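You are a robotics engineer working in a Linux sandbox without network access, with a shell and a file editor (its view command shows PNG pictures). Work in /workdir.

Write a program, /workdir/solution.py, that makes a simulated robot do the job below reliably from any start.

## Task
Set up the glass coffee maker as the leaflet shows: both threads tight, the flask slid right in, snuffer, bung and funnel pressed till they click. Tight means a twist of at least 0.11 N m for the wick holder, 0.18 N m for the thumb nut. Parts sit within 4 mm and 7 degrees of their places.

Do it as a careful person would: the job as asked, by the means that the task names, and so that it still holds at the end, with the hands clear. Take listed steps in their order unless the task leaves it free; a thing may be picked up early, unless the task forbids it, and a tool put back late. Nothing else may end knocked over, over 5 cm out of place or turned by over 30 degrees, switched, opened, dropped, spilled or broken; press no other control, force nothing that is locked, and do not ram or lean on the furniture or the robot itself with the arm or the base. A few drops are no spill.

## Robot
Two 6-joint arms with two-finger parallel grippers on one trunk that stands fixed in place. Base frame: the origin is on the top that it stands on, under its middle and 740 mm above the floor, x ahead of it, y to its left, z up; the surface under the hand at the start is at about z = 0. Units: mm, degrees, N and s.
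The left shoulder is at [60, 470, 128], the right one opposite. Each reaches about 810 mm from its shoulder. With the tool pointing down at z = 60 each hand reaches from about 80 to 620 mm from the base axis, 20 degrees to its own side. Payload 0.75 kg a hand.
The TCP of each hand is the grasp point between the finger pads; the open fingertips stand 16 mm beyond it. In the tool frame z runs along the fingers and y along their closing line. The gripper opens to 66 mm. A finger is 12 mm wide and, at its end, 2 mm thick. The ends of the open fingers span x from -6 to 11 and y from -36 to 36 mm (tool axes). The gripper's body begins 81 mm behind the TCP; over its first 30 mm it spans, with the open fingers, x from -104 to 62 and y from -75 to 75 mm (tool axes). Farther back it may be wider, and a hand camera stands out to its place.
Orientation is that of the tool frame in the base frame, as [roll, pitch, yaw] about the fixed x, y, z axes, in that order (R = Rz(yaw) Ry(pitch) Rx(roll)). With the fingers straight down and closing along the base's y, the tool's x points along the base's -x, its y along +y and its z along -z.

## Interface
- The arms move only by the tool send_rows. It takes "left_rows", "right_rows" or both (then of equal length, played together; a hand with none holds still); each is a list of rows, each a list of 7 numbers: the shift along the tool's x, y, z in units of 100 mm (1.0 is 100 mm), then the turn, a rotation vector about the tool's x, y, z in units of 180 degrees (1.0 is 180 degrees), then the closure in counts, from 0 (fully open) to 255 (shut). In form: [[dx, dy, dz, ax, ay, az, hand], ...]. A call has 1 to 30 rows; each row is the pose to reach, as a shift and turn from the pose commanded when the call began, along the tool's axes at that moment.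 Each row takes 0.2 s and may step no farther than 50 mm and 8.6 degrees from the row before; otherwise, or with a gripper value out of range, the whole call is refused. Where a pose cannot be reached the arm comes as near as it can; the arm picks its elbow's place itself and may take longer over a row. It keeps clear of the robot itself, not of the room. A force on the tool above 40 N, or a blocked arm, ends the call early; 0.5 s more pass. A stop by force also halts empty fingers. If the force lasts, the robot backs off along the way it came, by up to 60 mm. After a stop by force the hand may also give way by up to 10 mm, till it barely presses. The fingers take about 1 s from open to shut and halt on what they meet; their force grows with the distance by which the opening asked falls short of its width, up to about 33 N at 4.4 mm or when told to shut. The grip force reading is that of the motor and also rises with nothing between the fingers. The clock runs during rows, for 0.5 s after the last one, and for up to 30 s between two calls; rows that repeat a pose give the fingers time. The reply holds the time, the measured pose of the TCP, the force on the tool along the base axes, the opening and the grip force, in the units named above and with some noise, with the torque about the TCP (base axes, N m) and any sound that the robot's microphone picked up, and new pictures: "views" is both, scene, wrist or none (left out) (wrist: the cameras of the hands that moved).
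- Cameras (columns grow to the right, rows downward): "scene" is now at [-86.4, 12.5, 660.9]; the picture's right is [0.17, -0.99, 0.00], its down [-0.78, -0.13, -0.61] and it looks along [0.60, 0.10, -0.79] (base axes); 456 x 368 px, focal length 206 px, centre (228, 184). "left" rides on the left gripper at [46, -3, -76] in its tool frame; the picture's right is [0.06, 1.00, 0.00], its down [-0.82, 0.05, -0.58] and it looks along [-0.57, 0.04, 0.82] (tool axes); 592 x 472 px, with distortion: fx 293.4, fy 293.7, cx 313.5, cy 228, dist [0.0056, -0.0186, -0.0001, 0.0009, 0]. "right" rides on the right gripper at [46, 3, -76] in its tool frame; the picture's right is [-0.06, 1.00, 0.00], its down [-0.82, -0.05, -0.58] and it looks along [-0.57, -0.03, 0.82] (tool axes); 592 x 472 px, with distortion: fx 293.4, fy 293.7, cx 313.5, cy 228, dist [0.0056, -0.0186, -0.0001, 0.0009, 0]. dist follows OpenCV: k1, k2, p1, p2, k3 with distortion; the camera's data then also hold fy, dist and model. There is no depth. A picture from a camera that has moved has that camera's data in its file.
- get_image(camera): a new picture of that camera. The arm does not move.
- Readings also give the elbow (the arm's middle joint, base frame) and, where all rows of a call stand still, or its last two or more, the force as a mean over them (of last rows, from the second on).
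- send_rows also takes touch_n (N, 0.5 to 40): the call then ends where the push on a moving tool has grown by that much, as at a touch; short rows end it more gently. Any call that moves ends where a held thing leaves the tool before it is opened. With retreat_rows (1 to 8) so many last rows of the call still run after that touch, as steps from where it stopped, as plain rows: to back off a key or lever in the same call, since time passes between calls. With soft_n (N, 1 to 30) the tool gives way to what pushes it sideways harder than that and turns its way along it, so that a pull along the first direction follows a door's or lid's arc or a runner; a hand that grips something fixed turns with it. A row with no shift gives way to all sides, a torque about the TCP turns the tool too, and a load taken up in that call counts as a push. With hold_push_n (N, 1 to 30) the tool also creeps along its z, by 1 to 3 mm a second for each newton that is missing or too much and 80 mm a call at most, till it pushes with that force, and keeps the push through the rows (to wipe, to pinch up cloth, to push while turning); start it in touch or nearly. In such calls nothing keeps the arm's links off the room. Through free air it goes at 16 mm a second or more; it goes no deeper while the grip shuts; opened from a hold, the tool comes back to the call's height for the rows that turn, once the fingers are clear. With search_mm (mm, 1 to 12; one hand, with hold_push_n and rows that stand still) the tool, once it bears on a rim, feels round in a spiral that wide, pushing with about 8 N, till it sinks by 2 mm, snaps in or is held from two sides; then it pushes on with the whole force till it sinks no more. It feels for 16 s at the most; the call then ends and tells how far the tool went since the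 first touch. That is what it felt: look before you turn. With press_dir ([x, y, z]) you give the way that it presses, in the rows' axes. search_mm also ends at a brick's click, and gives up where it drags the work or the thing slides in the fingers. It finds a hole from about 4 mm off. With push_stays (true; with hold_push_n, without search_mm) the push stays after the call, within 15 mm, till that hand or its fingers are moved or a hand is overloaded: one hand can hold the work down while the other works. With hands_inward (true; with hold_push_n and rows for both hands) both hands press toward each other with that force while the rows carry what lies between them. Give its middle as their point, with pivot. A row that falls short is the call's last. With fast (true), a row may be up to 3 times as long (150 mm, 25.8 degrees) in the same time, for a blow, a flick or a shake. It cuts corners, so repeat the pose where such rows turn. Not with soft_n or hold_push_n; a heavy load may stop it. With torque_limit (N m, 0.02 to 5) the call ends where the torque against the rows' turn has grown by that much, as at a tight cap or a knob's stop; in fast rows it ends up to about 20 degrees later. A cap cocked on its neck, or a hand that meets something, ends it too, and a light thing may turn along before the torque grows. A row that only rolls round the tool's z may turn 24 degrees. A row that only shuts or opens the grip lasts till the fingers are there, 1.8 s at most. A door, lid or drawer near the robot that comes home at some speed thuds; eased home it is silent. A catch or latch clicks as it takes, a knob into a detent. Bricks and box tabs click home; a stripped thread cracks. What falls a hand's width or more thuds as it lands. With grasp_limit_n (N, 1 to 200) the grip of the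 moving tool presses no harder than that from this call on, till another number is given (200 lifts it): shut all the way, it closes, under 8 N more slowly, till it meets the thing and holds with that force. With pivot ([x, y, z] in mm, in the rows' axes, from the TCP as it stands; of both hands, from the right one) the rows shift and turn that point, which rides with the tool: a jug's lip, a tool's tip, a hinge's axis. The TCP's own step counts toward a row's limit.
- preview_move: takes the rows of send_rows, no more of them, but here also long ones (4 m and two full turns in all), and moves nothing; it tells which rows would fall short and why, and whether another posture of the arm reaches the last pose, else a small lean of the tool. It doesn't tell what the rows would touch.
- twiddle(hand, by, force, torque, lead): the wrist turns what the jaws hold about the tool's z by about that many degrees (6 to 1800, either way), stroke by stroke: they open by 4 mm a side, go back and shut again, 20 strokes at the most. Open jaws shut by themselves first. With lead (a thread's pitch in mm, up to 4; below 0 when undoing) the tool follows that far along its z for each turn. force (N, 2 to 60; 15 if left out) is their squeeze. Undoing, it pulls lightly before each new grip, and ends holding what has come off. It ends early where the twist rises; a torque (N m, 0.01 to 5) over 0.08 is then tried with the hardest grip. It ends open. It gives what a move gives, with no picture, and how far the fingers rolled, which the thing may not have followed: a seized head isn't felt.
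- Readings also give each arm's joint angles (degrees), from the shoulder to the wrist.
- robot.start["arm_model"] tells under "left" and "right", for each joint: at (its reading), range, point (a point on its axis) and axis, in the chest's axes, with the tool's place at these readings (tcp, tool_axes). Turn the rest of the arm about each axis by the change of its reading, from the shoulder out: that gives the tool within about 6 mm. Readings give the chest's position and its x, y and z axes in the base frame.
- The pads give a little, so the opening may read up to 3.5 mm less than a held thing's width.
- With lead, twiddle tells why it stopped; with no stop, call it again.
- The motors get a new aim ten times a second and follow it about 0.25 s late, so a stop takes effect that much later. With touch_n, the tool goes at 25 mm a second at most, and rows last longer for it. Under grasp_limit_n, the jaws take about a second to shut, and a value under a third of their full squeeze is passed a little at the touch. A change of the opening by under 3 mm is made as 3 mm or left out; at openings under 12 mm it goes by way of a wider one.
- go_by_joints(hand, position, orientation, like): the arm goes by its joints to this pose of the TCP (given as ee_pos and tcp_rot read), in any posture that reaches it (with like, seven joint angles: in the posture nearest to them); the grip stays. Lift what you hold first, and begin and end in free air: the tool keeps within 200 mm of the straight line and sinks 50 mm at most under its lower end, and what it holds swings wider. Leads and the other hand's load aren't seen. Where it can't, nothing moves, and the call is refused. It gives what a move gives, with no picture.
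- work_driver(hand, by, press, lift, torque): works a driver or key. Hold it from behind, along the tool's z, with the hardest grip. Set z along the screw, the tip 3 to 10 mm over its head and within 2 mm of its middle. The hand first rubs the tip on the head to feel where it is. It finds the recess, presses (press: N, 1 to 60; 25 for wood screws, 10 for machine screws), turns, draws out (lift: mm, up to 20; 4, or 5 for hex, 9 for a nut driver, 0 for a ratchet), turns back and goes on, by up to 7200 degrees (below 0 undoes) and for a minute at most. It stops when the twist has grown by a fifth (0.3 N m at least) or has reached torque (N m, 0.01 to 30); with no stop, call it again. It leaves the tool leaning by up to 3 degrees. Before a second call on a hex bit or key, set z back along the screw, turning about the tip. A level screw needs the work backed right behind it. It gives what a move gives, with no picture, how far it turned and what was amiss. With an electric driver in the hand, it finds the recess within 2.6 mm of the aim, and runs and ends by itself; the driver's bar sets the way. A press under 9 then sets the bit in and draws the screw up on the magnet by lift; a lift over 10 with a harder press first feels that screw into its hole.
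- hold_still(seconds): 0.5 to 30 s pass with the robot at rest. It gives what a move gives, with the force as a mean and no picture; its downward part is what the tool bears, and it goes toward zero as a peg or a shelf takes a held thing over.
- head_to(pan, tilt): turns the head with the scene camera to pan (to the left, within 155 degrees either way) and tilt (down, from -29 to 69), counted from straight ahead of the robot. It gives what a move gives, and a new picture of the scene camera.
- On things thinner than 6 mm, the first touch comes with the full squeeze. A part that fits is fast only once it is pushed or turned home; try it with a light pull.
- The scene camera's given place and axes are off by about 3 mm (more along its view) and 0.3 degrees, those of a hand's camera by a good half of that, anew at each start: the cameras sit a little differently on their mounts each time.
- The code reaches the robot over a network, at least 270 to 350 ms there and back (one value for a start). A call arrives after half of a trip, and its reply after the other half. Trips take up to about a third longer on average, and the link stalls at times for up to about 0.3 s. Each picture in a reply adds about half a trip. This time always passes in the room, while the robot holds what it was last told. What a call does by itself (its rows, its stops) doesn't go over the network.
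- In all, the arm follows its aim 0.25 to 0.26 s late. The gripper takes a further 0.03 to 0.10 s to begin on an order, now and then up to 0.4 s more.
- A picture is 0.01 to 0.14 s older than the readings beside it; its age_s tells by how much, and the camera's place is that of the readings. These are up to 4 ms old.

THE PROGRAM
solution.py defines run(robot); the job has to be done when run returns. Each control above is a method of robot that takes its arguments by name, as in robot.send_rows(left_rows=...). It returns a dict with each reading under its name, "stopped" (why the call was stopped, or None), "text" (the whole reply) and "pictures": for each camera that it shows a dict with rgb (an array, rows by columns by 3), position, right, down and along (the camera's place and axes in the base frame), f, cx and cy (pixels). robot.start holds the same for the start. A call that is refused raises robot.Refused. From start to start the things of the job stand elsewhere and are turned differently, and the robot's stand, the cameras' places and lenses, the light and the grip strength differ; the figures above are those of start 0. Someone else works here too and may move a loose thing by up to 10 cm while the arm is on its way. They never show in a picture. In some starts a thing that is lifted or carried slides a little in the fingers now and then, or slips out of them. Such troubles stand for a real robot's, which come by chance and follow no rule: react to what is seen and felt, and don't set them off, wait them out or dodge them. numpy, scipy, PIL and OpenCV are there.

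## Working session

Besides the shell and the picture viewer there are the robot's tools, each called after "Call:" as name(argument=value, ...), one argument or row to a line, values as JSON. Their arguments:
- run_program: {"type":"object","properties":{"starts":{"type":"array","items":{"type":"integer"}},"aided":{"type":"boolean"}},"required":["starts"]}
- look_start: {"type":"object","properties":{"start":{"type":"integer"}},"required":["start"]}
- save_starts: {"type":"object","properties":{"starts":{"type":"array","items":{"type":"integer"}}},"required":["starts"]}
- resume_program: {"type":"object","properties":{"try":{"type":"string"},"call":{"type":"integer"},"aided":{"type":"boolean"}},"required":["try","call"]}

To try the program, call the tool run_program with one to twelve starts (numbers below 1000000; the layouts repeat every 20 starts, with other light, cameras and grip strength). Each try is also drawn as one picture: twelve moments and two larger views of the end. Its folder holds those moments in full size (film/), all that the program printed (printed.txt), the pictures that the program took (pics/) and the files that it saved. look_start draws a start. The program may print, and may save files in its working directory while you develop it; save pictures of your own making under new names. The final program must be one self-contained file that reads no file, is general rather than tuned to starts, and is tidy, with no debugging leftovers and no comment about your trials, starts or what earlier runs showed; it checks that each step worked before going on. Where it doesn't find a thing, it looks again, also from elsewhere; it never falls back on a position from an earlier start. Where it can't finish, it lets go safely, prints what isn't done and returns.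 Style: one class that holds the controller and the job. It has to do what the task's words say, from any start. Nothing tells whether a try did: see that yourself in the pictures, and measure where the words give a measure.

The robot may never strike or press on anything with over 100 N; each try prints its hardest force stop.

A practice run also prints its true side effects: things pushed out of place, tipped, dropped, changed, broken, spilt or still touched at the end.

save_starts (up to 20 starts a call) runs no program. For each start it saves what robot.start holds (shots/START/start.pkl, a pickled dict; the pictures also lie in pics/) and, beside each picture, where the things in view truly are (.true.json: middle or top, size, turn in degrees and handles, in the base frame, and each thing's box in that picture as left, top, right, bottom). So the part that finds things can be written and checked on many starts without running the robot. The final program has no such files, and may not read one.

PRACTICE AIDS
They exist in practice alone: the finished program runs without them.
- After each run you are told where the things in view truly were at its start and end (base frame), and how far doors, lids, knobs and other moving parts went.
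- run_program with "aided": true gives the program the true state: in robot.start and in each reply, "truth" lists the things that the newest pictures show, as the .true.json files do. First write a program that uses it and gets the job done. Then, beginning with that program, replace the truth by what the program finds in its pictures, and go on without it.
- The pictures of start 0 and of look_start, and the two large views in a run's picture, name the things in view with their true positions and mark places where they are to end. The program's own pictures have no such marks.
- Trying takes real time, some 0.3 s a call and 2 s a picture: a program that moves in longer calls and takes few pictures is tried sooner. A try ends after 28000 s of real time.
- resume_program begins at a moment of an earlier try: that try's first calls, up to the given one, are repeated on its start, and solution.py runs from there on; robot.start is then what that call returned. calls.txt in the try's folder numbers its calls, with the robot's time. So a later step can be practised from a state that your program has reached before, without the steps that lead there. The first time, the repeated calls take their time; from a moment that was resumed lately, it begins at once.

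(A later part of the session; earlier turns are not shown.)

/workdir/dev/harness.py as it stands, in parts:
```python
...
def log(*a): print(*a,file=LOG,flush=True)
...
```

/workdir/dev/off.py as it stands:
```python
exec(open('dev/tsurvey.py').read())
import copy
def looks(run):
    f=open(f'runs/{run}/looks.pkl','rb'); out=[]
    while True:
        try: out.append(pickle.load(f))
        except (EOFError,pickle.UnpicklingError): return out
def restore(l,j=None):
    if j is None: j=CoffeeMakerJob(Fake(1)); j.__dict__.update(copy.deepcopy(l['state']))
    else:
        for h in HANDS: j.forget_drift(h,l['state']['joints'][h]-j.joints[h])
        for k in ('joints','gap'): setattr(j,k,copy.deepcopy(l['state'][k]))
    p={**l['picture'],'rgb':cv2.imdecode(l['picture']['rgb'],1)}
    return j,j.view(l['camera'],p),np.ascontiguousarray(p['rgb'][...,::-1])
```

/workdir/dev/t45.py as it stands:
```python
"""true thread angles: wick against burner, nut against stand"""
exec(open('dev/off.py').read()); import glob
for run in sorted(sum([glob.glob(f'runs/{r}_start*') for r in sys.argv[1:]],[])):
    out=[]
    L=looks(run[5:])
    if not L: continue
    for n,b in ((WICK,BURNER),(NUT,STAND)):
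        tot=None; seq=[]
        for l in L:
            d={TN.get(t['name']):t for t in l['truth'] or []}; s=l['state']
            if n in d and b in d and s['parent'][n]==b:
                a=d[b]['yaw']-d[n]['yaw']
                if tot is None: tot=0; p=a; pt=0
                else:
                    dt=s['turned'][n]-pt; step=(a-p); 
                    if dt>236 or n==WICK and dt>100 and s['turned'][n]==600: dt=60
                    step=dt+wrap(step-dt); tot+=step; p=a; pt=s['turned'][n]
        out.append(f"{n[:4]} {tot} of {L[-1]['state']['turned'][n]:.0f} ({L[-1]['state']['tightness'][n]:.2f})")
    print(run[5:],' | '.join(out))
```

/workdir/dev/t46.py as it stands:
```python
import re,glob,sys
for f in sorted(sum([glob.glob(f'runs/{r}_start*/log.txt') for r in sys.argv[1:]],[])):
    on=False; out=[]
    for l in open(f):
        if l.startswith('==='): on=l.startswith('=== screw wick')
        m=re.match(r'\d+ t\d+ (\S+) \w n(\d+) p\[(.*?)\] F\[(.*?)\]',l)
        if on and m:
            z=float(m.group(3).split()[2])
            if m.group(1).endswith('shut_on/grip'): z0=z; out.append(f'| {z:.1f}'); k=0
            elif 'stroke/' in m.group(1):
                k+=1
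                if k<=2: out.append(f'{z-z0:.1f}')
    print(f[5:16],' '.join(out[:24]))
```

```bash
cd /workdir && cat src/e_world.py
```

```text
# ---------------------------------------------------------- what is where

LENS = {"left": "left camera", "right": "right camera", "scene": "scene camera"}
FOOT = {hand: hand + " shoulder" for hand in HANDS}
SLOTS = ([(hand, kind) for hand in HANDS for kind in ("offset", "flex", "drift")]
         + [*LENS.values(), *FOOT.values(), *THINGS])
SLOT = {name: slice(6 * index, 6 * index + 6) for index, name in enumerate(SLOTS)}
PROBES = np.vstack([np.zeros(6 * len(SLOTS)), PROBE * np.eye(6 * len(SLOTS))])
JOINT_DOUBTS = {"offset": (1.2, 1.2, 1.2, 3, 3, 3), "flex": (0, 0.03, 0.03, 0.15, 0.25, 0),
                "drift": (0.07, 0.07, 0.07, 0.15, 0.15, 0.2)}
USUAL_FLEX = np.array([0, -0.03, -0.035, -0.19, -0.3, 0])
LEAFLET_TOP, OVERHANG = (0, 0, 1, 280), 35
ANCHORS = {STAND: ((0, 0, 6), "steel"), BURNER: ((0, 0, 20), "copper"), WICK: ((0, 0, 10), "brass"),
           SNUFFER: ((0, 0, 14), "steel"), BRACKET: ((0, 0, 14), "dark"), NUT: ((0, 0, 16), "brass"),
           FLASK: ((0, 0, 36), "glass"), BUNG: ((0, 0, 18), "red"), FUNNEL: ((0, 0, 160), "glass"),
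           ROD: ((0, 0, 48), "white"), LID: ((0, 0, 10), "dark"), RACK: ((50, 0, 64), "white"),
           FULL_RACK: ((-30, 0, 150), "glass")}
SPAN = {name: norm(SKINS[name] - anchor).max() for name, (anchor, _) in ANCHORS.items()}
LEAST_FIT = {FLASK: 0.45, FUNNEL: 0.4, RACK: 0.37, FULL_RACK: 0.35}
PLAIN_FIT, SURE = 0.57, 13
SLIP = np.array([2, 0.3, 2, 1, 4, 1])
NOWHERE = shift(0, 0, -5000)
SIGHT_STEPS = np.r_[1.5, 2.5, np.arange(4, 30, 2), np.arange(30, 300, 4)]


def anchor_of(name, poses):
    return moved(poses, ANCHORS[name][0])


def reach_for(view, name):
    """How far off a camera can tell a thing from others."""
    return 380 if GIRTH[name] < 16 else view.reach


class CoffeeMakerJob:
    """Keeps track of arms and parts in one Kalman filter, moves the arms and does the job."""

    def __init__(self, robot):
        self.robot, self.mishaps = robot, (RuntimeError, ValueError, robot.Refused)
        self.random = np.random.default_rng(0)
        self.shoulder = {hand: np.array(robot.start["arm_model"][hand]["point"][1]) + robot.start["chest position"]
                         for hand in HANDS}
        self.read_tool, self.joints, self.gap = {}, {}, {}
        self.order, self.slack = dict.fromkeys(HANDS, 0), {}
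        self.opening = {hand: WIDEST for hand in HANDS}
        self.parent, self.base, self.wood = {}, {}, {}
        self.lost, self.tumbled = set(THINGS).difference(IN_RACK), set()
        self.sides = (-560, 560)
        self.table = prism([(x, y) for x in (-50, 380) for y in (-340, 340)])
        self.leaflet = np.vstack([self.table + [0, 0, 0, 20], LEAFLET_TOP])  # till it is found it may be anywhere
        self.daring, self.heard = 0, ""
        self.turned, self.tightness = dict.fromkeys(THREADS, 0), dict.fromkeys(THREADS, 0)
        self.bias = np.zeros(6 * len(SLOTS))
        self.doubt = np.zeros((len(self.bias),) * 2)
        self.read(robot.start)
        for hand in HANDS:
            self.resync(hand)
            self.put(FOOT[hand], None, shift(self.shoulder[hand]), (2, 2, 2, 0.15, 0.15, 0))
            self.put(LENS[hand], hand, inv(self.read_tool[hand]) @ lens_pose(robot.start["pictures"][hand]),
                     (1.8, 1.8, 2.5, 0.18, 0.18, 0.18))
            self.bias[SLOT[hand, "flex"]] = USUAL_FLEX
            for kind, doubts in JOINT_DOUBTS.items():
                self.doubt[SLOT[hand, kind], SLOT[hand, kind]] = np.diag(np.square(doubts))
        for name in THINGS:
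            self.put(name, RACK if name in IN_RACK else None, IN_RACK.get(name, NOWHERE), (1, 1, 0.5, 0.7, 0.7, 0))

    # ------------------------------------------------------------- filter

    def put(self, name, parent, pose, doubts, frame=np.eye(4)):
        """Place a thing anew, with these standard deviations."""
        self.parent[name], self.base[name] = parent, pose
        self.doubt[SLOT[name]] = self.doubt[:, SLOT[name]] = 0
        self.loosen(name, doubts, frame)

    def lose(self, name):
        """Note that a part has gone down near where it was, and may lie any way."""
        self.put(name, None, resting(name, self.pose(name)), np.zeros(6))
        self.lost.add(name)
        self.tumbled.add(name)

    def loosen(self, name, doubts, frame=np.eye(4)):
        """Allow that a thing has moved, along and about the axes of a frame that is given in its own."""
        self.doubt[SLOT[name], SLOT[name]] += scatter(doubts, frame)

    def forget_drift(self, hand, turned):
        """What is known of an arm's small local errors fades as it moves."""
        slot, kept = SLOT[hand, "drift"], np.exp(-np.abs(turned * JOINT_EFFORT).sum() / 50)
        self.bias[slot] *= kept
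        self.doubt[slot] *= kept
        self.doubt[:, slot] *= kept
        self.doubt[slot, slot] += (1 - kept ** 2) * np.diag(np.square(JOINT_DOUBTS["drift"]))

    def true_links(self, hand, joints, errors=PROBES[0]):
        offset, flex, drift = ((self.bias + errors)[..., SLOT[hand, kind]] for kind in JOINT_DOUBTS)
        frames = links(np.zeros(3), joints + offset + drift + flex * own_weight(joints))
        return self.pose(FOOT[hand], errors)[..., None, :, :] @ frames

    def tool_at(self, hand, joints):
        return self.true_links(hand, joints)[..., 6, :, :]

    def solve(self, hand, pose):
        """The joint readings at which the tool truly has a pose."""
        offset, flex, drift = (self.bias[SLOT[hand, kind]] for kind in JOINT_DOUBTS)
        joints = inverse(np.zeros(3), inv(self.base[FOOT[hand]]) @ pose) - offset - drift
        return joints - flex * own_weight(joints)

    def pose(self, name, errors=PROBES[0]):
        if name is None:
            return np.eye(4)
        if name in HANDS:
            return self.true_links(name, self.joints[name], errors)[..., 6, :, :]
        own = self.base[name] if errors.ndim == 1 else self.base[name] @ nudge(errors[:, SLOT[name]])
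        return self.pose(self.parent[name], errors) @ own

    def within(self, frame, name):
        return inv(self.pose(frame)) @ self.pose(name)

    def relation(self, frame, name, errors=0):
        """A thing's pose in a frame, and how that varies with all that is in doubt."""
        poses = inv(self.pose(frame, PROBES + errors)) @ self.pose(name, PROBES + errors)
        return poses[0], six_of(inv(poses[0]) @ poses[1:]).T / PROBE

    def attach(self, name, parent):
        """From now on a thing moves with another."""
        self.base[name], slope = self.relation(parent, name)
        self.parent[name] = parent
        self.doubt[SLOT[name]] = slope @ self.doubt
        self.doubt[:, SLOT[name]] = self.doubt @ slope.T

    def learn(self, frame, name, pose, weight, pull=np.zeros(6), noise=np.zeros((6, 6))):
        """Take in that a thing has about this pose in a frame; weight and pull are those of the measurement's cost."""
        errors = 0 * self.bias
        for _ in range(3):
            expected, slope = self.relation(frame, name, errors)
            gain = self.doubt @ slope.T @ inv(np.eye(6) + weight @ (slope @ self.doubt @ slope.T + noise))
            errors = gain @ (pull + weight @ (six_of(inv(expected) @ pose) + slope @ errors))
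        self.doubt -= gain @ weight @ slope @ self.doubt
        self.doubt = (self.doubt + self.doubt.T) / 2
        self.bias += errors
        for thing in self.base:
            self.base[thing] = self.base[thing] @ nudge(errors[SLOT[thing]])
            self.bias[SLOT[thing]] = 0

    def pin(self, name, parent, pose, doubts, frame=np.eye(4)):
        """Take in that a thing rests on another with this pose."""
        self.attach(name, parent)
        self.learn(parent, name, pose, inv(scatter(doubts, frame)))

    def known(self, name):
        return not any(name in self.family(lost) for lost in self.lost)

    def held(self, hand):
        return next((name for name in THINGS if self.parent.get(name) == hand), None)

    def family(self, name):
        """A part and all that sits on it."""
        return [name] + [member for child in THINGS if self.parent.get(child) == name for member in self.family(child)]

    # ------------------------------------------------------------- seeing

    def view(self, camera, picture=None):
        """A picture, with the robot marked in it and the colour of the table's wood."""
        view = view_of(LENS[camera], picture or self.robot.get_image(camera=camera)["pictures"][camera])
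        into = inv(self.pose(view.camera))
        pieces, balls = [], [FIXED_BALLS]
        for hand in HANDS:
            pieces += list(carry(into @ self.pose(hand), finger_slices(self.gap[hand])))
            balls += [np.column_stack(self.limbs(hand, self.joints[hand]))] * (hand != camera)
        balls = np.vstack(balls)
        cover_with(view, pieces, np.c_[carry(into, balls[:, :3]), balls[:, 3]], 2 if camera == "scene" else 4)
        points = plan_points().reshape(-1, 3)
        points = points[beyond(self.table, points) < 0]
        cells, shown = cells_of(view, carry(into, points))
        hues = view.hues[cells][shown]
        woody = hues[(hues[:, 1] > 0.08) & (hues[:, 1] < 0.35) & (hues[:, 2] > 0.22)]
        if len(woody) > max(300, len(hues) / 3) or not self.wood:
            self.wood[camera] = np.median(woody, 0)
        view.wood = self.wood.get(camera, self.wood.get("scene"))
        view.reach = 1100 if camera == "scene" else 520
        return view

    def squash(self, name):
        """The linear map by which the fingers flatten the rubber bung, in its own axes."""
        hand = self.parent.get(name)
        if name != BUNG or hand not in HANDS:
            return np.eye(3)
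        across = self.within(name, hand)[:3, 1]
        return np.eye(3) - np.outer(across, across) * max(1 - (self.gap[hand] + 1) / STEPS[name].width, 0)

    def neighbours(self, name, pose):
        """The shapes of the things that may hide one with this pose, in its frame."""
        return [placed(SHAPES[other], inv(pose) @ self.pose(other)) for other in THINGS
                if other != name and norm((self.pose(other) - pose)[:3, 3]) < BULK[name] + BULK[other] + 80]

    def model(self, view, name, pose, others=(), count=400):
        """The edges and the painted spots of a thing that a camera sees when the thing has this pose before it."""
        squash = self.squash(name)
        eye = inv(squash) @ inv(pose)[:3, 3]
        step = max(2.5 * norm(eye - HULLS[name]).min() / view.focal[0], 0.8)
        points, normals = contour(SHAPES[name], eye, min(step, GIRTH[name] / 3))
        spots, outward, paints = skin(name, 4)
        front = np.flatnonzero((outward * unit(eye - spots)).sum(1) > 0.3)
        opaque = [[body for body in shape if body.paint != "glass"] for shape in (SHAPES[name], *others)]

        def in_sight(points, most):
            pixels = project(view, carry(pose, points))
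            chosen = np.flatnonzero((np.abs(pixels - view.centre) < np.add(view.centre, 60)).all(1))
            chosen = self.random.permutation(chosen)[:2 * most]
            ways = eye - points[chosen]
            rays = points[chosen, None] + unit(ways)[:, None] * np.minimum(SIGHT_STEPS, norm(ways)[:, None])[..., None]
            free = np.ones(len(chosen), bool)
            for shape in opaque:
                free[free] = distance_to(shape, rays[free]).min(1) > -0.5
            return chosen[free][:most]

        edges, painted = in_sight(points, count), front[in_sight(spots[front], 20 + count // 5)]
        return SimpleNamespace(points=points[edges] @ squash, normals=unit(normals[edges] @ inv(squash)),
                               spots=spots[painted] @ squash, paints=paints[painted])

    def fit_fingers(self, hand):
        """Find how a hand's camera sits, from where it sees the open fingers."""
        view = self.view(hand)
        view.cover[1:-1, 1:-1] = UNCOVERED
        prior, slope = self.relation(view.camera, hand)
        model, spread = fingertip_model(inv(prior)[:3, 3]), slope @ self.doubt @ slope.T
        fit = snap(view, model, search(view, model, prior, spread, self.random), prior, spread)
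        if fit.fit > 0.7:
            self.learn(view.camera, hand, fit.pose, fit.weight, fit.pull, scatter((0.3, 0.2, 0.5, 0.2, 0.2, 0.2)))

    def slip(self, name, scale):
        """The covariance of how far a held part may have slid in the fingers."""
        hand = self.parent[name]
        return scatter(scale * SLIP, inv(self.within(hand, name)) @ PAD) if hand in HANDS else 0

    def sight(self, view, name):
        """Seek a thing in a picture near where it is thought to be and learn from it; None if that is unclear.

        A held part is also sought farther off, and taken to have slid if it fits much better there.
        """
        prior, slope = self.relation(view.camera, name)
        others = self.neighbours(name, self.pose(name))
        model = self.model(view, name, prior, others)
        if cells_of(view, carry(prior, model.points))[1].sum() < 24:
            return None
        middle = model.points.mean(0)
        ray, size = middle - inv(prior)[:3, 3], np.sqrt(np.mean(norm(model.points - middle) ** 2))
        blur = 0.12 + 0.15 * norm(ray) / view.focal[0]
        noise = scatter(blur * np.array([1, 1, norm(ray) / size, 80 / size, 80 / size, 60 / size]), facing(middle, ray))
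        best, slid = None, 0
        for scale in (0, 1, 3) if self.parent[name] in HANDS else (0,):
            spread = slope @ self.doubt @ slope.T + noise + self.slip(name, scale)
            pose = search(view, model, prior, spread, self.random)
            outline = self.model(view, name, pose, others)
            fit = snap(view, outline, pose, prior, spread) if len(outline.points) >= 24 else None
            if fit and fit.shown >= 24 and (not best or fit.fit > 1.15 * best.fit):
                best, slid = fit, scale
                self.last = fit, outline, evidence(view, outline, fit.pose[None])[0], prior, spread, scale
        if not best or best.fit < 0.8 * LEAST_FIT.get(name, PLAIN_FIT):
            return False if best and best.fit < 0.35 else None
        self.allow_slip(name, slid)
        self.learn(view.camera, name, best.pose, best.weight, best.pull, noise)
        return True

    def allow_slip(self, name, scale):
        self.doubt[SLOT[name], SLOT[name]] += self.slip(name, scale)

    def look(self, camera):
        """Take a picture, sight what it should show and seek in it what is missing."""
        view = self.view(camera)
        hulls = {name: carry(self.within(view.camera, name), HULLS[name])
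                 for name in THINGS if name not in self.lost & self.tumbled or self.parent[name]}
        share = {name: (cells_of(view, hull)[1] & (norm(hull) < view.reach)).mean() for name, hull in hulls.items()}
        names = sorted(filter(share.get, share), key=lambda name: -share[name] * BULK[name] / norm(hulls[name]).mean())
        before, trials = (self.bias, self.doubt, self.base), []
        for first in range(min(len(names), 3) or 1):
            self.bias, self.doubt, self.base = (store.copy() for store in before)
            verdicts = {name: self.sight(view, name) for name in names[first:] + names[:first]}
            seen = [name for name in verdicts if verdicts[name]]
            absent = [name for name in verdicts if verdicts[name] is False and share[name] > 0.7]
            trials.append((seen, absent, self.bias, self.doubt, self.base))
            if len(absent) < max(len(seen), 1):  # else the first may have been moved and misled the rest
                break
        view.seen, view.absent, self.bias, self.doubt, self.base = max(trials, key=lambda trial: len(trial[0]))
        self.lost = self.lost.union(name for name in view.absent if self.parent[name] is None).difference(view.seen)
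        view.seen += self.find(view)
        return view

    def survey_table(self, view):
        """Find the table's edges, square to the robot, and the leaflet, the one big thing on it."""
        points = plan_points()
        xs, ys = points[0, :, 0], points[:, 0, 1]
        cells, shown = cells_of(view, carry(inv(self.pose(view.camera)), points))
        light, red, yellow = np.moveaxis((view.hues - view.wood)[cells], -1, 0)
        pale = shown & (yellow + 0.15 * np.clip(light, -0.7, 0.3) < -0.19)
        wood, ahead = shown & ~pale & (red > -0.12), (xs > 200) & (xs < 380)
        self.sides = ys[wood[:, ahead].sum(1) > 0.6 * shown[:, ahead].sum(1)][[0, -1]]
        seen = wood.sum(0) > 30
        tones = np.interp(xs, xs[seen], np.ma.median(np.ma.array(light - 2 * red, mask=~wood), 0)[seen])
        steps = np.convolve(np.pad(tones, 8, "edge"), np.sign(np.arange(-8, 9)) / 8, "valid")
        edges = [xs[(sense * steps * beside).argmax()] if (sense * steps * beside).max() > 0.2 else end
                 for sense, beside, end in ((-1, xs < -30, xs[0]), (1, xs > 250, xs[-1]))]
        self.table = prism([(x, y) for x in edges for y in self.sides])
        pale = np.uint8(pale & (beyond(self.table, points) < -10))
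        pales, woods = (cv2.blur(np.float32(mask), (29, 29)) for mask in (pale, wood))
        near = cv2.dilate(np.uint8((pales > 0.2) & (pales > 5 * woods)), np.ones((37, 37)))
        hidden = points[cv2.morphologyEx(pale & near, cv2.MORPH_OPEN, np.ones((7, 7))) > 0]
        self.leaflet = np.array([(0, 0, 1, NOWHERE[2, 3])])
        if len(hidden):
            self.leaflet = np.vstack([prism(hidden) + [0, 0, 0, 10], LEAFLET_TOP])
        if len(hidden) and beyond(self.table, hidden).max() < -25 < hidden[:, 0].min():
            self.leaflet = np.vstack([self.leaflet, wedge(hidden, self.pose(view.camera)[:3, 3], LEAFLET_TOP[3])])

    def table_points(self, pitch):
        """A grid over the table, without the leaflet's place."""
        grid = plan_points(pitch).reshape(-1, 3)
        return grid[(beyond(self.table, grid) < 0) & (beyond(self.leaflet, grid) > 10)]

    def shape_of(self, name):
        """The shape by which a missing thing is sought."""
        return FULL_RACK if name == RACK == self.parent[FUNNEL] else name

    def seats(self, name):
        """Where a part that has tumbled may have dropped in, upright."""
        seats = [(STEPS[name].base, STEPS[name].seat)] + [(RACK, IN_RACK.get(name))] * (name in IN_RACK)
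        return [self.pose(base) @ seat for base, seat in seats]

    def propped(self, name, points):
        """Whether a thing with its anchor over some points of the table may have tumbled onto another."""
        others = np.vstack([carry(self.pose(other), HULLS[other]) for other in THINGS if other != name])
        return (cdist(points[:, :2], others[:, :2]).min(1) < SPAN[name] + 8) & (name in self.tumbled)

    def landed(self, view, name, pose):
        """A pose, moved along the line of sight till the thing just clears the table and its neighbours."""
        shifts = np.outer(np.arange(-15, 26), unit(self.pose(view.camera)[:3, 3] - anchor_of(name, pose)))
        points = carry(pose, HULLS[name]) + shifts[:, None]
        rooms = [distance_to(shape, carry(inv(pose), points)) + 2 for shape in self.neighbours(name, pose)]
        return shift(shifts[np.min([points[..., 2], *rooms], (0, 2)).clip(max=-0.5).argmax()]) @ pose

    def candidates(self, view, name, reach):
        """The likeliest places of a thing on the table, each with its evidence."""
        into, height = inv(self.pose(view.camera)), self.pose(view.camera)[2, 3]
        pitch = np.clip(GIRTH[name] / 5, 2.5, 6) * np.clip(height / 300, 0.6, 1)
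        grid = self.table_points(pitch)
        grid = grid[norm(carry(into, grid)) < reach]
        telling = cv2.GaussianBlur(likeness(view, ANCHORS[name][1]), (0, 0), 0.7 * pitch * view.focal[0] / height)
        rests, found = LEANS[name] if name in self.tumbled else (0,), []
        for lean in [*rests, *(odd for odd in range(0, 181, 30) if np.abs(np.subtract(rests, odd)).min() > 14)]:
            rest = resting(name, spin(Y, lean))
            turns = spin(Z, np.arange(0, 360, 10 if name in ANGULAR or tipped(rest) else 360)) @ rest
            cells, shown = cells_of(view, carry(into, grid + anchor_of(name, rest) * UP))
            likely = grid[shown & (telling[cells] > 0.08)]
            likely = likely if lean in rests else likely[self.propped(name, likely)]
            likely = self.random.permutation(likely)[:(60000 if lean in rests else 20000) // len(turns)]
            poses = np.vstack([shift(likely - anchor_of(name, turn) * [1, 1, 0]) @ turn for turn in turns])
            count = 8 if name not in self.tumbled else 4 if lean in rests else 2
            found += [self.weigh(view, name, pose, pitch) for pose in self.shortlist(view, name, poses, count)]
        return found

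    def shortlist(self, view, name, poses, count):
        """A few of some poses, unlike each other, that a picture speaks for most."""
        ahead, anchors = inv(self.pose(view.camera)) @ poses, anchor_of(name, poses)
        eyes = inv(ahead)[:, :3, 3]
        aspects = np.round(unit(eyes) * 3) @ [1, 7, 49]
        scores, best = np.zeros(len(poses)), []
        for aspect in set(aspects):
            own = np.flatnonzero(aspects == aspect)
            model = self.model(view, name, ahead[own[norm(eyes[own] - eyes[own].mean(0)).argmin()]], count=50)
            scores[own] = np.concatenate([evidence(view, model, ahead[own[first:first + 2000]])
                                          for first in range(0, len(own), 2000)])
        while len(best) < count and scores.max(initial=0) > 0:
            best.append(scores.argmax())
            alike = np.abs(poses[:, :3, :3] - poses[best[-1], :3, :3]).max((1, 2)) < 0.3
            scores[alike & (norm(anchors - anchors[best[-1]]) < 0.2 * GIRTH[name] + 12)] = 0
        return poses[best]

    def judge(self, view, name, pose, doubt, askew=0, others=()):
        """How sure it is that a thing lies near a pose, and its best pose there."""
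        camera, anchor, yaw = self.pose(view.camera), anchor_of(name, pose), 6 * (name in ANGULAR or tipped(pose))
        prior = inv(camera) @ pose
        spread = (scatter([doubt, doubt, 1, askew, askew, max(askew, yaw)], inv(pose) @ shift(anchor))
                  + scatter([0, 0, askew / 2, 0, 0, 0], inv(pose) @ facing(anchor, camera[:3, 3] - anchor)))
        model = self.model(view, name, prior, others, 200)
        if len(model.points) < 8:
            return 0, pose
        fit = snap(view, model, search(view, model, prior, spread, self.random), prior, spread)
        sureness = evidence(view, model, fit.pose[None])[0] * fit.fit * (fit.fit > LEAST_FIT.get(name, PLAIN_FIT))
        return sureness * (2 if name in (RACK, FULL_RACK, FUNNEL) else 1), camera @ fit.pose

    def weigh(self, view, name, pose, doubt):
        """The evidence for a thing lying near a pose, flat on the table or propped on another, and its best pose."""
        flat = self.judge(view, name, pose, doubt)
        if not self.propped(name, anchor_of(name, pose)[None])[0]:
            return flat
        askew = self.judge(view, name, pose, doubt, min(200 / SPAN[name], 10))[1]
        sureness, askew = self.judge(view, name, self.landed(view, name, askew), 1, 2)
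        fair = at_rest(name, self.landed(view, name, flat[1]), 4) and flat[0] >= 0.85 * sureness
        return flat if fair else (0.9 * sureness, askew)

    def blot(self, view, names):
        """Let the patches of a picture that known things explain count for nothing else, unless a part may lie on them."""
        for name in set(names).difference([STAND, RACK] if self.lost & self.tumbled else []):
            pose = self.within(view.camera, name)
            pixels = project(view, carry(pose, SKINS[name])).round().astype(int)
            for pixel in pixels[(np.abs(pixels) < 1000).all(1)]:
                cv2.circle(view.cover, pixel.tolist(), int(2.5 * view.focal[0] / norm(pose[:3, 3])) + 1, 0, -1)

    def place(self, view, name, pose):
        """Take a missing thing to lie where a picture shows it."""
        askew, level, camera = 1.5 * tipped(pose), level_frame(pose), self.pose(view.camera)
        if name in self.tumbled and not at_rest(name, pose, 3):
            self.put(name, view.camera, inv(camera) @ pose, (3, 3, 3, 4, 4, 4), shift(ANCHORS[name][0]))
            self.attach(name, None)
        else:
            self.put(name, view.camera, inv(camera) @ pose,
                     (3, 3, 3, 1 + askew, 1 + askew, 3 * (name in ANGULAR or tipped(pose))), level)
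            self.pin(name, None, resting(name, pose), np.add((FREE, FREE, 0.3, 0.2, 0.2, FREE), askew), level)
        self.lost.remove(name)

    def find(self, view):
        """Place those missing things that a picture shows, the surest first; gives their names.

        The head's camera is too far off to tell how a thing lies that has tumbled.
        """
        names = [name for name in THINGS if name in self.lost - (self.tumbled if view.camera == LENS["scene"] else set())]
        finds = [(name, *self.judge(view, name, seat, 2, 1, self.neighbours(name, seat)))
                 for name in names if name in self.tumbled for seat in self.seats(name)]
        self.blot(view, filter(self.known, THINGS) if names else ())
        finds += [(name, *find) for name in names
                  for find in self.candidates(view, self.shape_of(name), reach_for(view, name))]
        found = []
        while finds := [find for find in finds if find[1] > SURE]:
            name, _, pose = max(finds, key=lambda find: find[1])
            self.place(view, name, pose)
            found += [member for member in self.family(name) if self.sight(view, member)]
            self.blot(view, self.family(name))
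            finds = [(other, self.judge(view, self.shape_of(other), at, 1)[0] if norm((at - pose)[:2, 3]) < 250 else score, at)
                     for other, score, at in finds if other != name]
        return found
```

```bash
cd /workdir && python3 dev/t45.py 050 051; python3 dev/t46.py 051; grep -n "=== screw wick" -A140 runs/051_start1/log.txt | grep -v "^[0-9]*-      \(stand\|burner\|bracket\|thumb\|flask\|rack\|rod\|lid\|bung\|funnel\|snuffer\|drying\|filter\)" | cut -c1-170 | sed -E 's/ +/ /g' | head -110
```

```text
050_start10 wick 686.0 of 704 (0.16) | thum 2184.0 of 2201 (0.36)
050_start12 wick 500.0 of 662 (0.16) | thum 2192.0 of 2196 (0.31)
050_start13 wick 360.0 of 666 (0.17) | thum 2183.0 of 2176 (0.30)
050_start14 wick 720.0 of 744 (0.18) | thum 2182.0 of 2188 (0.35)
050_start15 wick 720.0 of 732 (0.17) | thum 2193.0 of 2199 (0.34)
050_start16 wick 714.0 of 747 (0.17) | thum 2192.0 of 2201 (0.30)
050_start17 wick 720.0 of 747 (0.16) | thum 2193.0 of 2195 (0.32)
050_start2 wick 714.0 of 730 (0.19) | thum 2179.0 of 2181 (0.30)
050_start3 wick 686.0 of 700 (0.16) | thum 2178.0 of 2186 (0.33)
050_start4 wick 710.0 of 714 (0.16) | thum 2195.0 of 2195 (0.29)
050_start7 wick None of 0 (0.00) | thum None of 0 (0.00)
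051_start0 wick 482.0 of 720 (0.17) | thum 2183.0 of 2178 (0.33)
051_start1 wick 660.0 of 697 (0.17) | thum 2180.0 of 2179 (0.32)
051_start11 wick 717.0 of 743 (0.16) | thum 2194.0 of 2195 (0.32)
051_start14 wick 713.0 of 727 (0.17) | thum 2193.0 of 2193 (0.33)
051_start18 wick 712.0 of 762 (0.17) | thum 2179.0 of 2175 (0.31)
051_start19 wick 679.0 of 708 (0.17) | thum 2182.0 of 2182 (0.32)
051_start3 wick 703.0 of 719 (0.17) | thum 2178.0 of 2187 (0.31)
051_start5 wick 621.0 of 656 (0.17) | thum 2180.0 of 2193 (0.37)
051_start6 wick 720.0 of 777 (0.17) | thum 2196.0 of 2197 (0.34)
051_start7 wick 546.0 of 667 (0.21) | thum 2183.0 of 2185 (0.34)
051_start8 wick 696.0 of 724 (0.17) | thum 2180.0 of 2191 (0.32)
051_start9 wick 674.0 of 692 (0.18) | thum 2181.0 of 2181 (0.34)
051_start0/ | 55.7 -1.7 -3.8 | 52.7 -1.4 -1.5 | 60.6 -1.7 -2.0 | 58.9 -1.1 -1.3 | 55.2 -0.8 -1.0 | 57.9 -0.8 -5.3 | 56.1 -1.5 -2.9 | 57.3 -1.8 -3.2
051_start1/ | 56.6 -1.5 -2.6 | 55.6 -2.1 -3.9 | 54.4 -1.2 -2.1 | 53.7 -1.7 -2.6 | 53.1 -1.3 -4.2
051_start11 | 54.1 -0.5 -2.7 | 53.6 -2.5 -6.3 | 53.8 -1.1 -2.8 | 52.7 -2.4 -6.1 | 54.5 -3.4 -5.0 | 52.4 -0.6 -2.0
051_start14 | 58.6 -0.2 0.0 | 58.2 -0.2 -0.2 | 56.6 -0.3 -0.3 | 59.2 -0.5 -0.6 | 55.8 -0.2 0.0 | 54.2 -0.2 -0.2
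051_start18 | 55.5 -0.9 -2.1 | 54.1 -2.2 -2.6 | 55.2 -1.8 -1.4 | 53.7 -1.4 -2.3 | 52.4 -0.8 -2.9 | 51.8 -1.0 -1.7
051_start19 | 59.9 -1.3 -5.6 | 60.9 -2.2 -4.5 | 60.5 -2.6 -4.3 | 58.9 -1.9 -5.2 | 58.4 -3.2 -6.3 | 58.1 -2.8 -5.7
051_start3/ | 57.1 -0.6 -3.2 | 55.6 -0.6 -2.7 | 54.4 -1.6 -5.3 | 54.2 -0.2 -3.4 | 54.2 -1.1 -3.5 | 50.7 -0.6 -1.6
051_start5/ | 57.1 -0.8 -2.7 | 55.9 -0.8 -3.5 | 56.5 -1.4 -4.9 | 56.3 -4.0 -7.6 | 54.9 -4.5 -7.4
051_start6/ | 56.4 -0.2 -3.5 | 54.4 -0.1 -1.2 | 55.7 -0.8 -2.4 | 54.1 -0.8 -1.6 | 53.9 -0.2 -1.6 | 54.0 -0.3 -0.4 | 51.7 -0.5 -2.6
051_start7/ | 60.5 -1.6 -1.9 | 57.8 -0.3 -1.8 | 57.9 -2.6 -3.7 | 58.4 -2.0 -2.2 | 57.6 -2.2 -5.0 | 58.1 -1.4 -2.6 | 58.3 -1.9 -3.1 | 56.7 -1.0 -3.5
051_start8/ | 58.8 -2.0 -7.2 | 57.7 -0.9 -6.5 | 57.2 -1.1 -6.7 | 56.2 -1.8 -6.2 | 55.8 -1.5 -5.4 | 54.3 -0.7 -2.7
051_start9/ | 61.6 -2.8 -5.6 | 59.8 -1.6 -4.2 | 60.2 -1.5 -4.1 | 59.4 -2.5 -6.2 | 58.8 -1.7 -4.3 | 57.9 -2.3 -5.0
258:=== screw wick holder call 99 t231 wall 330 cpu 50
259-100 t237 screw/park/drive l n26 p[382.9 415.9 407.7] F[-0.1 0. -1.7] T[-0.06 -0.04 0.02] g41.8
260- went left chart[-10. 330. 280. 0. 0. 20.] cost 0 cpu 0.0
261-101 t238 screw/grip r n1 p[ 387.5 -403.4 410.7] F[-1.7 -0.4 -2.7] T[0.02 0.02 0.03] g41.6
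262-102 t246 screw/drive r n30 p[213.9 8.5 91.7] F[-0.4 0.7 0. ] T[-0.04 -0.02 0.01] g41.6
263- went right chart[ 71. 500. -36. 20. 0. -10.] cost 0 cpu 0.2
264-103 LOOK 27 right <module>/screw/confirm
268- wick holder ok n291 fit0.59 ev23 chi1 d137 mv[-0.3 0.1 0.4 -0.3 0.7 0.1] err[-1. -3. -0.3] tilt 0.1/0
270- lost ['thumb nut'] found []
271-104 t251 screw/glide/drive r n12 p[213.8 6.4 55.3] F[ 0.1 -2.9 -0.4] T[ 0.09 -0.02 -0.03] g41.6
272-105 t252 screw/swing r n2 p[213.6 6.9 55.3] F[-2.9 -7. -0.9] T[ 0.05 -0.05 0.07] g41.6
273- twist 0.067 0 0
274-106 t253 screw/swing r n2 p[213.4 6.7 55. ] F[-2.8 -7.3 -0.5] T[ 0.07 -0.05 0.05] g41.6
275- twist 0.049 0 0
276-107 t255 screw/swing r n2 p[213.9 7.6 55. ] F[-1.2 -4.9 -0.9] T[-0.01 -0.04 0.08] g41.6
277- twist 0.074 0 0
278-108 t256 screw/swing r n2 p[213.7 8.7 54.3] F[-0.4 -1. 0. ] T[-0.06 0.04 0.07] g41.6
279- twist 0.069 0 0
280-109 t257 screw/swing r n2 p[213.9 7.6 54.8] F[-2.3 -6.5 0.3] T[ 0.03 -0.03 0.05] g41.6
281- twist 0.050 0 0
282-110 t261 screw/swing r n15 p[213.3 5.2 56. ] F[2.5 7.4 0.2] T[-0.04 0.04 -0.08] g41.6
283-111 t263 screw/press r n4 p[213.3 5.1 56.1] F[-0.9 -1.6 -1. ] T[ 0.04 0. -0.03] g41.6
284-112 LOOK 28 right _run_code/<module>/screw
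287- wick holder ok n337 fit0.59 ev21 chi1 d104 mv[-0.1 -0.2 -0. -0.8 -0. 0.1] err[-1.1 -2.9 -0.2] tilt 0.1/0
288- lost ['thumb nut'] found []
289-113 t266 screw/shut_on/grip r n1 p[213.3 6.1 56.6] F[0.6 0.8 0.6] T[ 0.09 -0.01 0.01] g29.6
290-114 t268 screw/stroke/press r n4 p[213.3 5.8 55.1] F[ 0.6 0. 19. ] T[-0.13 -0.18 0.01] g29.6
291-115 t275 screw/stroke/swing r n22 p[216.8 7.9 54. ] F[1.7 8. 9.4] T[0. 0.07 0.11] g29.6
292- twist 0.110 140 0
293-116 t276 screw/press r n4 p[216.9 7.6 54.3] F[0.4 0.6 1. ] T[-0.11 0.1 -0.02] g29.6
294-117 t278 screw/grip r n1 p[216.8 8.7 54.6] F[ 1.9 3.6 -0.1] T[-0.03 -0.04 -0.03] g41.6
295-118 t283 screw/swing r n22 p[214.1 5.4 55.4] F[ 2.3 7.1 -1. ] T[ 0. 0.02 -0.06] g41.6
296-119 t284 screw/press r n4 p[214.1 5.5 55.3] F[-0.6 -2.2 -0.5] T[0.05 0.02 0.02] g41.6
297-120 LOOK 29 right _run_code/<module>/screw
299- wick holder ok n338 fit0.60 ev22 chi1 d104 mv[ 0.2 0.3 -0.1 -0.4 -0.3 -0. ] err[-0.4 -2.8 0.1] tilt 0.1/0
301- lost ['thumb nut'] found []
302-121 t288 screw/shut_on/grip r n1 p[214.1 5.7 55.6] F[-0.3 -0.6 0.3] T[0.08 0.01 0.02] g29.8
303-122 t290 screw/stroke/press r n4 p[213.4 4.9 53.5] F[ 1.3 0.7 19.1] T[-0.17 -0.11 0.02] g29.6
304-123 t296 screw/stroke/swing r n22 p[215.8 8.1 51.7] F[1.2 6.5 8.8] T[0.03 0.12 0.11] g29.4
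305- twist 0.118 280 0
306-124 t297 screw/press r n4 p[215.5 7. 52.5] F[-1.9 -4.5 -0.1] T[ 0.02 -0.01 0.02] g29.4
307-125 t299 screw/grip r n1 p[215.5 8.2 52.5] F[ 0.2 -0.5 -0.7] T[-0.05 -0.01 -0.03] g41.4
308-126 t304 screw/swing r n22 p[213.7 6. 54. ] F[ 1.7 6.8 -0.7] T[-0.03 0. -0.05] g41.4
309-127 t306 screw/press r n4 p[214. 7. 54.5] F[-0.1 1.6 -0.4] T[-0.06 -0.01 -0.02] g41.4
310-128 LOOK 30 right _run_code/<module>/screw
313- wick holder ok n334 fit0.59 ev22 chi1 d104 mv[-0. 0. -0.1 0.1 -0.7 -0. ] err[-0.2 -2.5 0.3] tilt 0.1/0
314- lost ['thumb nut'] found []
315-129 t309 screw/shut_on/settle/inch r n2 p[212.2 4.6 54.4] F[ 2.1 6.6 -0.6] T[ 0.01 -0.04 0.04] g41.4
316-130 t310 screw/shut_on/grip r n1 p[212. 4.4 54.4] F[1.9 8. 0.6] T[-0.06 -0.02 0. ] g29.8
317-131 t312 screw/stroke/press r n4 p[211.9 4.9 53.2] F[ 1.9 2.6 18.2] T[-0.09 -0.14 0.03] g29.8
318-132 t319 screw/stroke/swing r n22 p[216.6 7.4 52.3] F[0.6 3. 8.7] T[ 0.04 -0.01 0.04] g29.6
319- twist 0.048 420 0
320-133 t320 screw/press r n4 p[216.5 7.3 52.5] F[-0.3 -0.8 0. ] T[ 0.05 -0.03 0. ] g29.6
321-134 t322 screw/grip r n1 p[216.4 7.1 52.6] F[-0.1 -0.1 0. ] T[ 0.01 -0.06 0.01] g41.6
322-135 t327 screw/swing r n22 p[212.3 4.2 52.7] F[ 1.5 6.9 -0.8] T[-0.03 0.07 -0.07] g41.6
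323-136 t328 screw/press r n4 p[212.1 3.7 52.7] F[-1. 2.6 -0.1] T[-0.05 0.04 0. ] g41.6
324-137 LOOK 31 right _run_code/<module>/screw
327- wick holder ok n337 fit0.58 ev22 chi0 d103 mv[ 0. -0.1 -0.3 -0.1 -0.2 0. ] err[-0.6 -2.6 0.5] tilt 0.1/0
328- lost ['thumb nut'] found []
329-138 t332 screw/shut_on/grip r n1 p[212.5 3.8 53.7] F[-1.1 -2.7 0.5] T[ 0.01 -0.02 0. ] g29.8
330-139 t334 screw/stroke/press r n4 p[212.5 4.9 52. ] F[ 2.6 3. 18.7] T[-0.11 -0.13 0.01] g29.8
331-140 t340 screw/stroke/swing r n22 p[215.1 7.3 51.1] F[ 1.8 5. 10.6] T[-0.01 0.06 0.14] g29.6
332- twist 0.139 560 0
333-141 t341 screw/press r n4 p[215. 7.2 51.3] F[ 0.3 -0.5 -0.1] T[ 0.07 -0.03 0. ] g29.6
334-142 t343 screw/grip r n1 p[214.8 6.6 51.4] F[-1.2 -2.9 -1.2] T[ 0.04 -0.03 -0.02] g41.6
335-143 t348 screw/swing r n22 p[212.5 4.7 53. ] F[ 1.9 6.2 -0.6] T[ 0.03 0.05 -0.03] g41.6
336-144 t349 screw/press r n4 p[212.4 4. 52.8] F[-0.3 -0.6 -0.8] T[-0.01 0.02 0.01] g41.6
337-145 LOOK 32 right _run_code/<module>/screw
340- wick holder ok n336 fit0.61 ev22 chi0 d104 mv[ 0.1 0. -0.1 -0. -0.4 -0. ] err[-0.6 -2.2 -0.2] tilt 0.1/0
341- lost ['thumb nut'] found []
342-146 t353 screw/shut_on/grip r n1 p[212.4 3.8 53.1] F[-0.2 -1.8 0.5] T[0.09 0.02 0.01] g29.8
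343-147 t354 screw/stroke/press r n4 p[212.8 5.2 51.8] F[ 2.3 2.1 18.3] T[-0.08 -0.14 0. ] g29.8
344-148 t357 screw/stroke/swing r n7 p[212.6 6.3 48.9] F[-1.5 -6.3 17.3] T[-0.11 -0.14 0.12] g29.6
345- twist 0.108 600 0
346-149 t359 screw/stroke/swing r n3 p[212.7 7.3 46.7] F[-1.1 -6.2 17.4] T[-0.02 -0.13 0.12] g29.4
347- twist 0.105 610 0
348-150 t360 screw/stroke/swing r n3 p[213. 8. 46.4] F[-2.8 -8.6 19. ] T[ 0.03 -0.24 0.1 ] g29.4
349- twist 0.071 620 0
350-151 t362 screw/stroke/swing r n3 p[213.3 8.3 46.6] F[-1.9 -7.5 18.6] T[-0.08 -0.2 0.12] g29.4
351- twist 0.091 631 0
352-152 t363 screw/stroke/swing r n3 p[214. 8.4 47. ] F[-3.4 -7.5 20. ] T[-0.14 -0.15 0.11] g29.4
353- twist 0.080 643 0
354-153 t364 screw/stroke/swing r n3 p[214.5 8.7 47.3] F[-2.6 -8.9 19. ] T[-0.08 -0.13 0.18] g29.4
355- twist 0.156 654 0
356-154 t366 screw/stroke/swing r n3 p[214.7 8.6 47.8] F[ 2. 4.1 13.4] T[-0.22 -0.06 0.15] g29.4
357- twist 0.113 663 0
358-155 t367 screw/stroke/swing r n3 p[215. 8.7 48. ] F[ 0.7 2.8 13. ] T[-0.08 0. 0.15] g29.4
359- twist 0.137 672 0
360-156 t369 screw/stroke/swing r n3 p[215. 8.8 48.3] F[ 0.8 2. 13.8] T[0.05 0.11 0.19] g29.4
361- twist 0.206 680 0
362-157 t370 screw/stroke/swing r n2 p[215.1 8.6 48.6] F[-1.7 -1.2 10.7] T[0.09 0.05 0.18] g29.4
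363- twist 0.199 685 0
364-158 t371 screw/stroke/swing r n2 p[215.3 8.6 48.7] F[-0.1 2.1 12.7] T[0. 0. 0.17] g29.4
365- twist 0.170 688 0
366-159 t372 screw/stroke/swing r n2 p[215.3 8.5 48.8] F[ 0.2 2.7 12.6] T[0.03 0.03 0.17] g29.4
367- twist 0.177 691 0
368-160 t374 screw/stroke/swing r n2 p[215.4 8.5 48.9] F[ 0.4 3. 13. ] T[-0.04 0.08 0.23] g29.4
369- twist 0.224 694 0
370-161 t375 screw/stroke/swing r n2 p[215.5 8.4 49. ] F[ 0.7 3.3 12.5] T[-0.1 0.12 0.24] g29.4
371- twist 0.222 697 0
372-162 t377 screw/press r n4 p[215.3 8.5 49.1] F[-1. -3.1 1. ] T[-0.04 0.06 0.04] g29.4
373-163 t378 screw/grip r n1 p[215.1 10.4 49.8] F[0.5 2.2 0. ] T[-0.04 0.04 -0.03] g41.4
374-164 t380 screw/glide/drive r n9 p[217.1 12. 84.3] F[-0.7 -1. -0.5] T[ 0.02 -0.09 0. ] g41.4
375-165 LOOK 33 right _run_code/<module>/screw
378- wick holder ok n315 fit0.63 ev26 chi4 d130 mv[ 1.2 0.2 0.1 -1.1 -0.8 -0. ] err[-1.4 -1.8 0.9] tilt 0.7/0
380- lost ['thumb nut'] found []
381- misfit wick holder [-0.45 -0.6 0.79] lean 1.0 doubt 0.33
382-=== install snuffer call 165 t380 wall 455 cpu 62
383- misfit snuffer [ -57.05 -321.07 -48.95] lean 0.3 doubt 7.30
384-166 t384 fetch/pick/go_over/grip r n1 p[216.9 11.6 84.8] F[-0.4 -1.4 -1. ] T[ 0.04 -0.06 0.01] g41.4
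```

```bash
cd /workdir && sed -n 1,180p src/b_shapes.py | grep -n -i -A8 "WICK\|BURNER\|SNUFFER" | head -80; grep -n "finger_balls" -A12 src/a_geometry.py | head -60; grep -n "PAD\b\|COMPLIANCE\|SAG\|LEAST_TURN" src/a_geometry.py
```

```text
5:STAND, BURNER, WICK, SNUFFER = "stand", "burner", "wick holder", "snuffer"
6-BRACKET, NUT, FLASK, BUNG = "bracket", "thumb nut", "flask", "bung"
7-FUNNEL, ROD, LID, RACK, FULL_RACK = "funnel", "filter rod", "lid", "funnel holder", "holder with funnel and rod"
8:THINGS = (STAND, BURNER, WICK, SNUFFER, BRACKET, NUT, FLASK, BUNG, FUNNEL, ROD, LID, RACK)
9-POST = shift(-72, 0, 0)
10-FIELD_SCALE, FIELD_RIM = 3, 12
11-
12-
13-def solid(paint, outline, heights=None, frame=np.eye(4)):
14-    """A body turned from an (r, z) outline or, with heights, drawn up from an (x, y) outline."""
15-    outline = np.array(outline, float)
16-    drawn = outline.copy()
--
141:    BURNER: [solid("copper", [(0, 0), (25.8, 0), (25.8, 22), (22.5, 24.7), (17, 26), (10.9, 26), (10.9, 36),
142-                              (7.85, 36), (7.85, 26), (0, 26)])],
143:    WICK: [
144-        solid("brass", [(0, 10), (11.6, 10), (11.6, 0), (15.3, 0), (15.3, 14.8), (4.6, 14.8), (4.6, 21.6), (0, 21.6)]),
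145-        solid("white", [(0, 21.6), (3.3, 21.6), (3.3, 27), (0, 27)])],
146:    SNUFFER: [solid("steel", [(0, 0), (9, 0), (9, 15.3), (5, 17.4), (0, 18)])],
147-    NUT: [solid("brass", [(0, 12), (3, 12), (3, 0), (9, 0), (9, 13.3), (13.9, 13.3), (13.9, 22.7), (0, 23)])],
148-    BUNG: [solid("red", [(7, 0), (14.8, 0), (14.8, 13.9), (20.7, 13.9), (20.7, 23.8), (8.7, 23.8), (7, 21.8)])],
149-    FLASK: [
150-        solid("glass", [(0, 0)] + arc(0, 35.6, 40, -62, 62, 14) + [(18.3, 110.2), (0, 110.2)]),
151-        solid("dark", [(18.6, 110.2), (25.9, 110.2), (25.9, 125), (18.6, 125)])],
152-    LID: [solid("dark", [(0, 0), (30.7, 0), (30.7, 5.5), (37, 5.5), (37, 8.5), (5.2, 12.2), (5.2, 25.5)]
153-                + arc(7.5, 28.5, 3, -90, 0, 5) + arc(6.5, 29.4, 4, 0, 90, 6) + [(0, 33.4)])],
154-    BRACKET: [
213:def finger_balls(gap):
214-    return paired([(1.5 + edge * x, gap / 2 + y, z, radius) for edge in (-1, 1) for x, y, z, radius in (
215-        (5.5, 1, 14, 2), (6, 2, 8, 2.5), (7.5, 2.5, 1, 3), (9, 4, -8, 4), (11, 5, -19, 5.5), (13, 7, -32, 7.5),
216-        (15, 10, -48, 11), (12, 14, -68, 16))])
217-
218-
219-def finger_slices(gap):
220-    """The corners of convex pieces that make up the fingers."""
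221-    cuts = [[(3 + edge * width, gap / 2 + y, z) for edge in (-1, 1) for y in (0, thickness)]
222-            for z, width, thickness in FINGER_CUTS]
223-    pieces = np.array([near + far for near, far in zip(cuts, cuts[1:])])
224-    return np.vstack([pieces, pieces * [1, -1, 1]])
225-
129:LEAST_TURN = np.array([0.25, 0.08, 0.08, 0, 0, 0.4])
130:SAG = np.array([0.0, 0.15, 0.15, 1.3, 0.6, 0.0])
131:COMPLIANCE = np.degrees(1 / np.array([43.0, 265, 227, 20, 37.1, 22]))
134:PAD = shift(0, 0, 8)
204:    return shift(point) @ spin(Z, heading) @ spin(Y, 180 - np.asarray(tilt, float)) @ inv(PAD)
```

```bash
cd /workdir && cat > dev/t47.py <<'E'
"""nut: twist readings against hand angle near the seat"""
import re,glob,sys
for f in sorted(sum([glob.glob(f'runs/{r}_start*/log.txt') for r in sys.argv[1:]],[])):
    on=False; out=[]; idle=[]; last=''
    for l in open(f):
        if l.startswith('==='): on=l.startswith('=== screw thumb')
        if on and 'shut_on/grip' in l: out.append('|')
        m=re.match(r'\s+twist (\S+) (\d+) (\d+)',l)
        if on and m:
            if int(m.group(3))==0: idle.append(float(m.group(1)))
            else: out.append(f"{int(m.group(3))%1000}:{100*(float(m.group(1))-sum(idle)/len(idle)):.0f}")
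    print(f[5:16],' '.join(out[-13:]))
E
python3 dev/t47.py 050 051; ls runs/051_start1 | head -30; cat runs/051_start1/printed.txt | tail -5
```

```text
050_start0/ 
050_start10 91:-17 111:-2 128:5 142:-10 159:-10 160:9 | 173:7 185:23 192:24 195:21 198:26 201:42
050_start12 76:3 88:3 100:5 112:4 123:8 134:2 146:1 158:5 170:7 180:13 189:22 193:27 196:31
050_start13 40:6 51:3 63:4 74:2 86:1 99:4 111:5 122:4 134:4 145:0 158:10 169:19 176:38
050_start14 63:3 74:3 86:1 99:1 111:1 124:2 137:1 149:7 161:5 172:12 181:23 185:28 188:40
050_start15 82:6 93:9 102:7 112:5 123:7 134:8 144:2 155:5 166:7 177:7 187:15 196:30 199:39
050_start16 76:1 88:3 100:5 112:2 124:4 136:5 147:6 158:3 170:4 181:10 191:22 198:31 201:30
050_start17 63:4 74:4 86:1 98:3 110:4 122:0 135:3 147:-1 161:6 172:5 184:19 192:30 195:34
050_start2/ 52:3 64:0 77:6 88:3 100:0 112:2 125:4 137:0 149:8 160:9 171:20 178:27 181:31
050_start3/ 74:9 84:7 95:7 105:4 116:7 126:5 137:3 148:3 160:8 171:14 180:25 183:27 186:35
050_start4/ 55:-2 70:-5 86:-4 100:-8 | 116:-0 131:-1 145:-3 160:8 172:8 183:15 192:28 195:30
050_start7/ 
051_start0/ 76:-5 90:2 | 104:4 116:9 127:10 137:0 145:8 | 156:-1 168:24 175:26 178:38
051_start1/ 40:-2 54:3 67:-1 80:3 93:3 105:1 118:2 130:-2 144:3 157:7 168:19 176:24 179:36
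051_start11 84:5 95:4 107:3 118:5 130:2 142:8 153:6 164:6 174:13 183:17 188:17 192:27 195:34
051_start14 82:3 93:6 104:5 114:8 125:6 135:1 147:9 158:7 168:7 178:12 187:31 190:26 193:33
051_start18 40:2 52:3 64:0 77:1 90:4 102:1 114:1 127:4 139:5 151:6 162:12 171:22 175:37
051_start19 62:10 71:5 81:5 92:4 103:3 114:7 125:7 135:5 146:4 157:7 168:10 177:31 182:40
051_start3/ 52:4 63:1 75:1 88:2 101:4 113:-0 126:3 138:2 150:1 163:6 174:13 184:24 187:36
051_start5/ 64:-2 78:-1 91:5 104:-3 117:2 130:-3 144:3 157:7 168:10 178:11 187:28 190:29 193:40
051_start6/ 63:6 75:1 87:4 99:-0 111:-1 125:3 137:3 150:1 162:4 174:6 186:18 194:35 197:35
051_start7/ 63:4 75:4 86:1 99:2 111:2 123:3 135:3 147:5 159:5 170:19 178:32 181:17 185:42
051_start8/ 77:0 90:1 103:3 116:1 128:4 140:5 152:4 164:5 175:24 182:26 185:20 188:26 191:34
051_start9/ 52:2 63:4 75:-1 88:4 100:6 111:3 123:-1 135:3 148:5 160:9 170:19 178:32 181:36
calls.txt
ck_0.pkl
ck_11.pkl
ck_165.pkl
ck_211.pkl
ck_263.pkl
ck_310.pkl
ck_448.pkl
ck_507.pkl
ck_512.pkl
ck_52.pkl
ck_564.pkl
ck_6.pkl
ck_648.pkl
ck_708.pkl
ck_745.pkl
ck_746.pkl
ck_99.pkl
film
film.png
log.txt
looks.pkl
pics
printed.txt
sends.pkl
solution.py
burn@11 wick@52 screw@99 snuf@165 brac@211 thum@263 screw@310 flas@448 [512] install (bung): the bung is not where it was
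bung@507 funn@564 filt@648 lid@708 The coffee maker is set up.
end t1584 wall 1595 cpu 211
```

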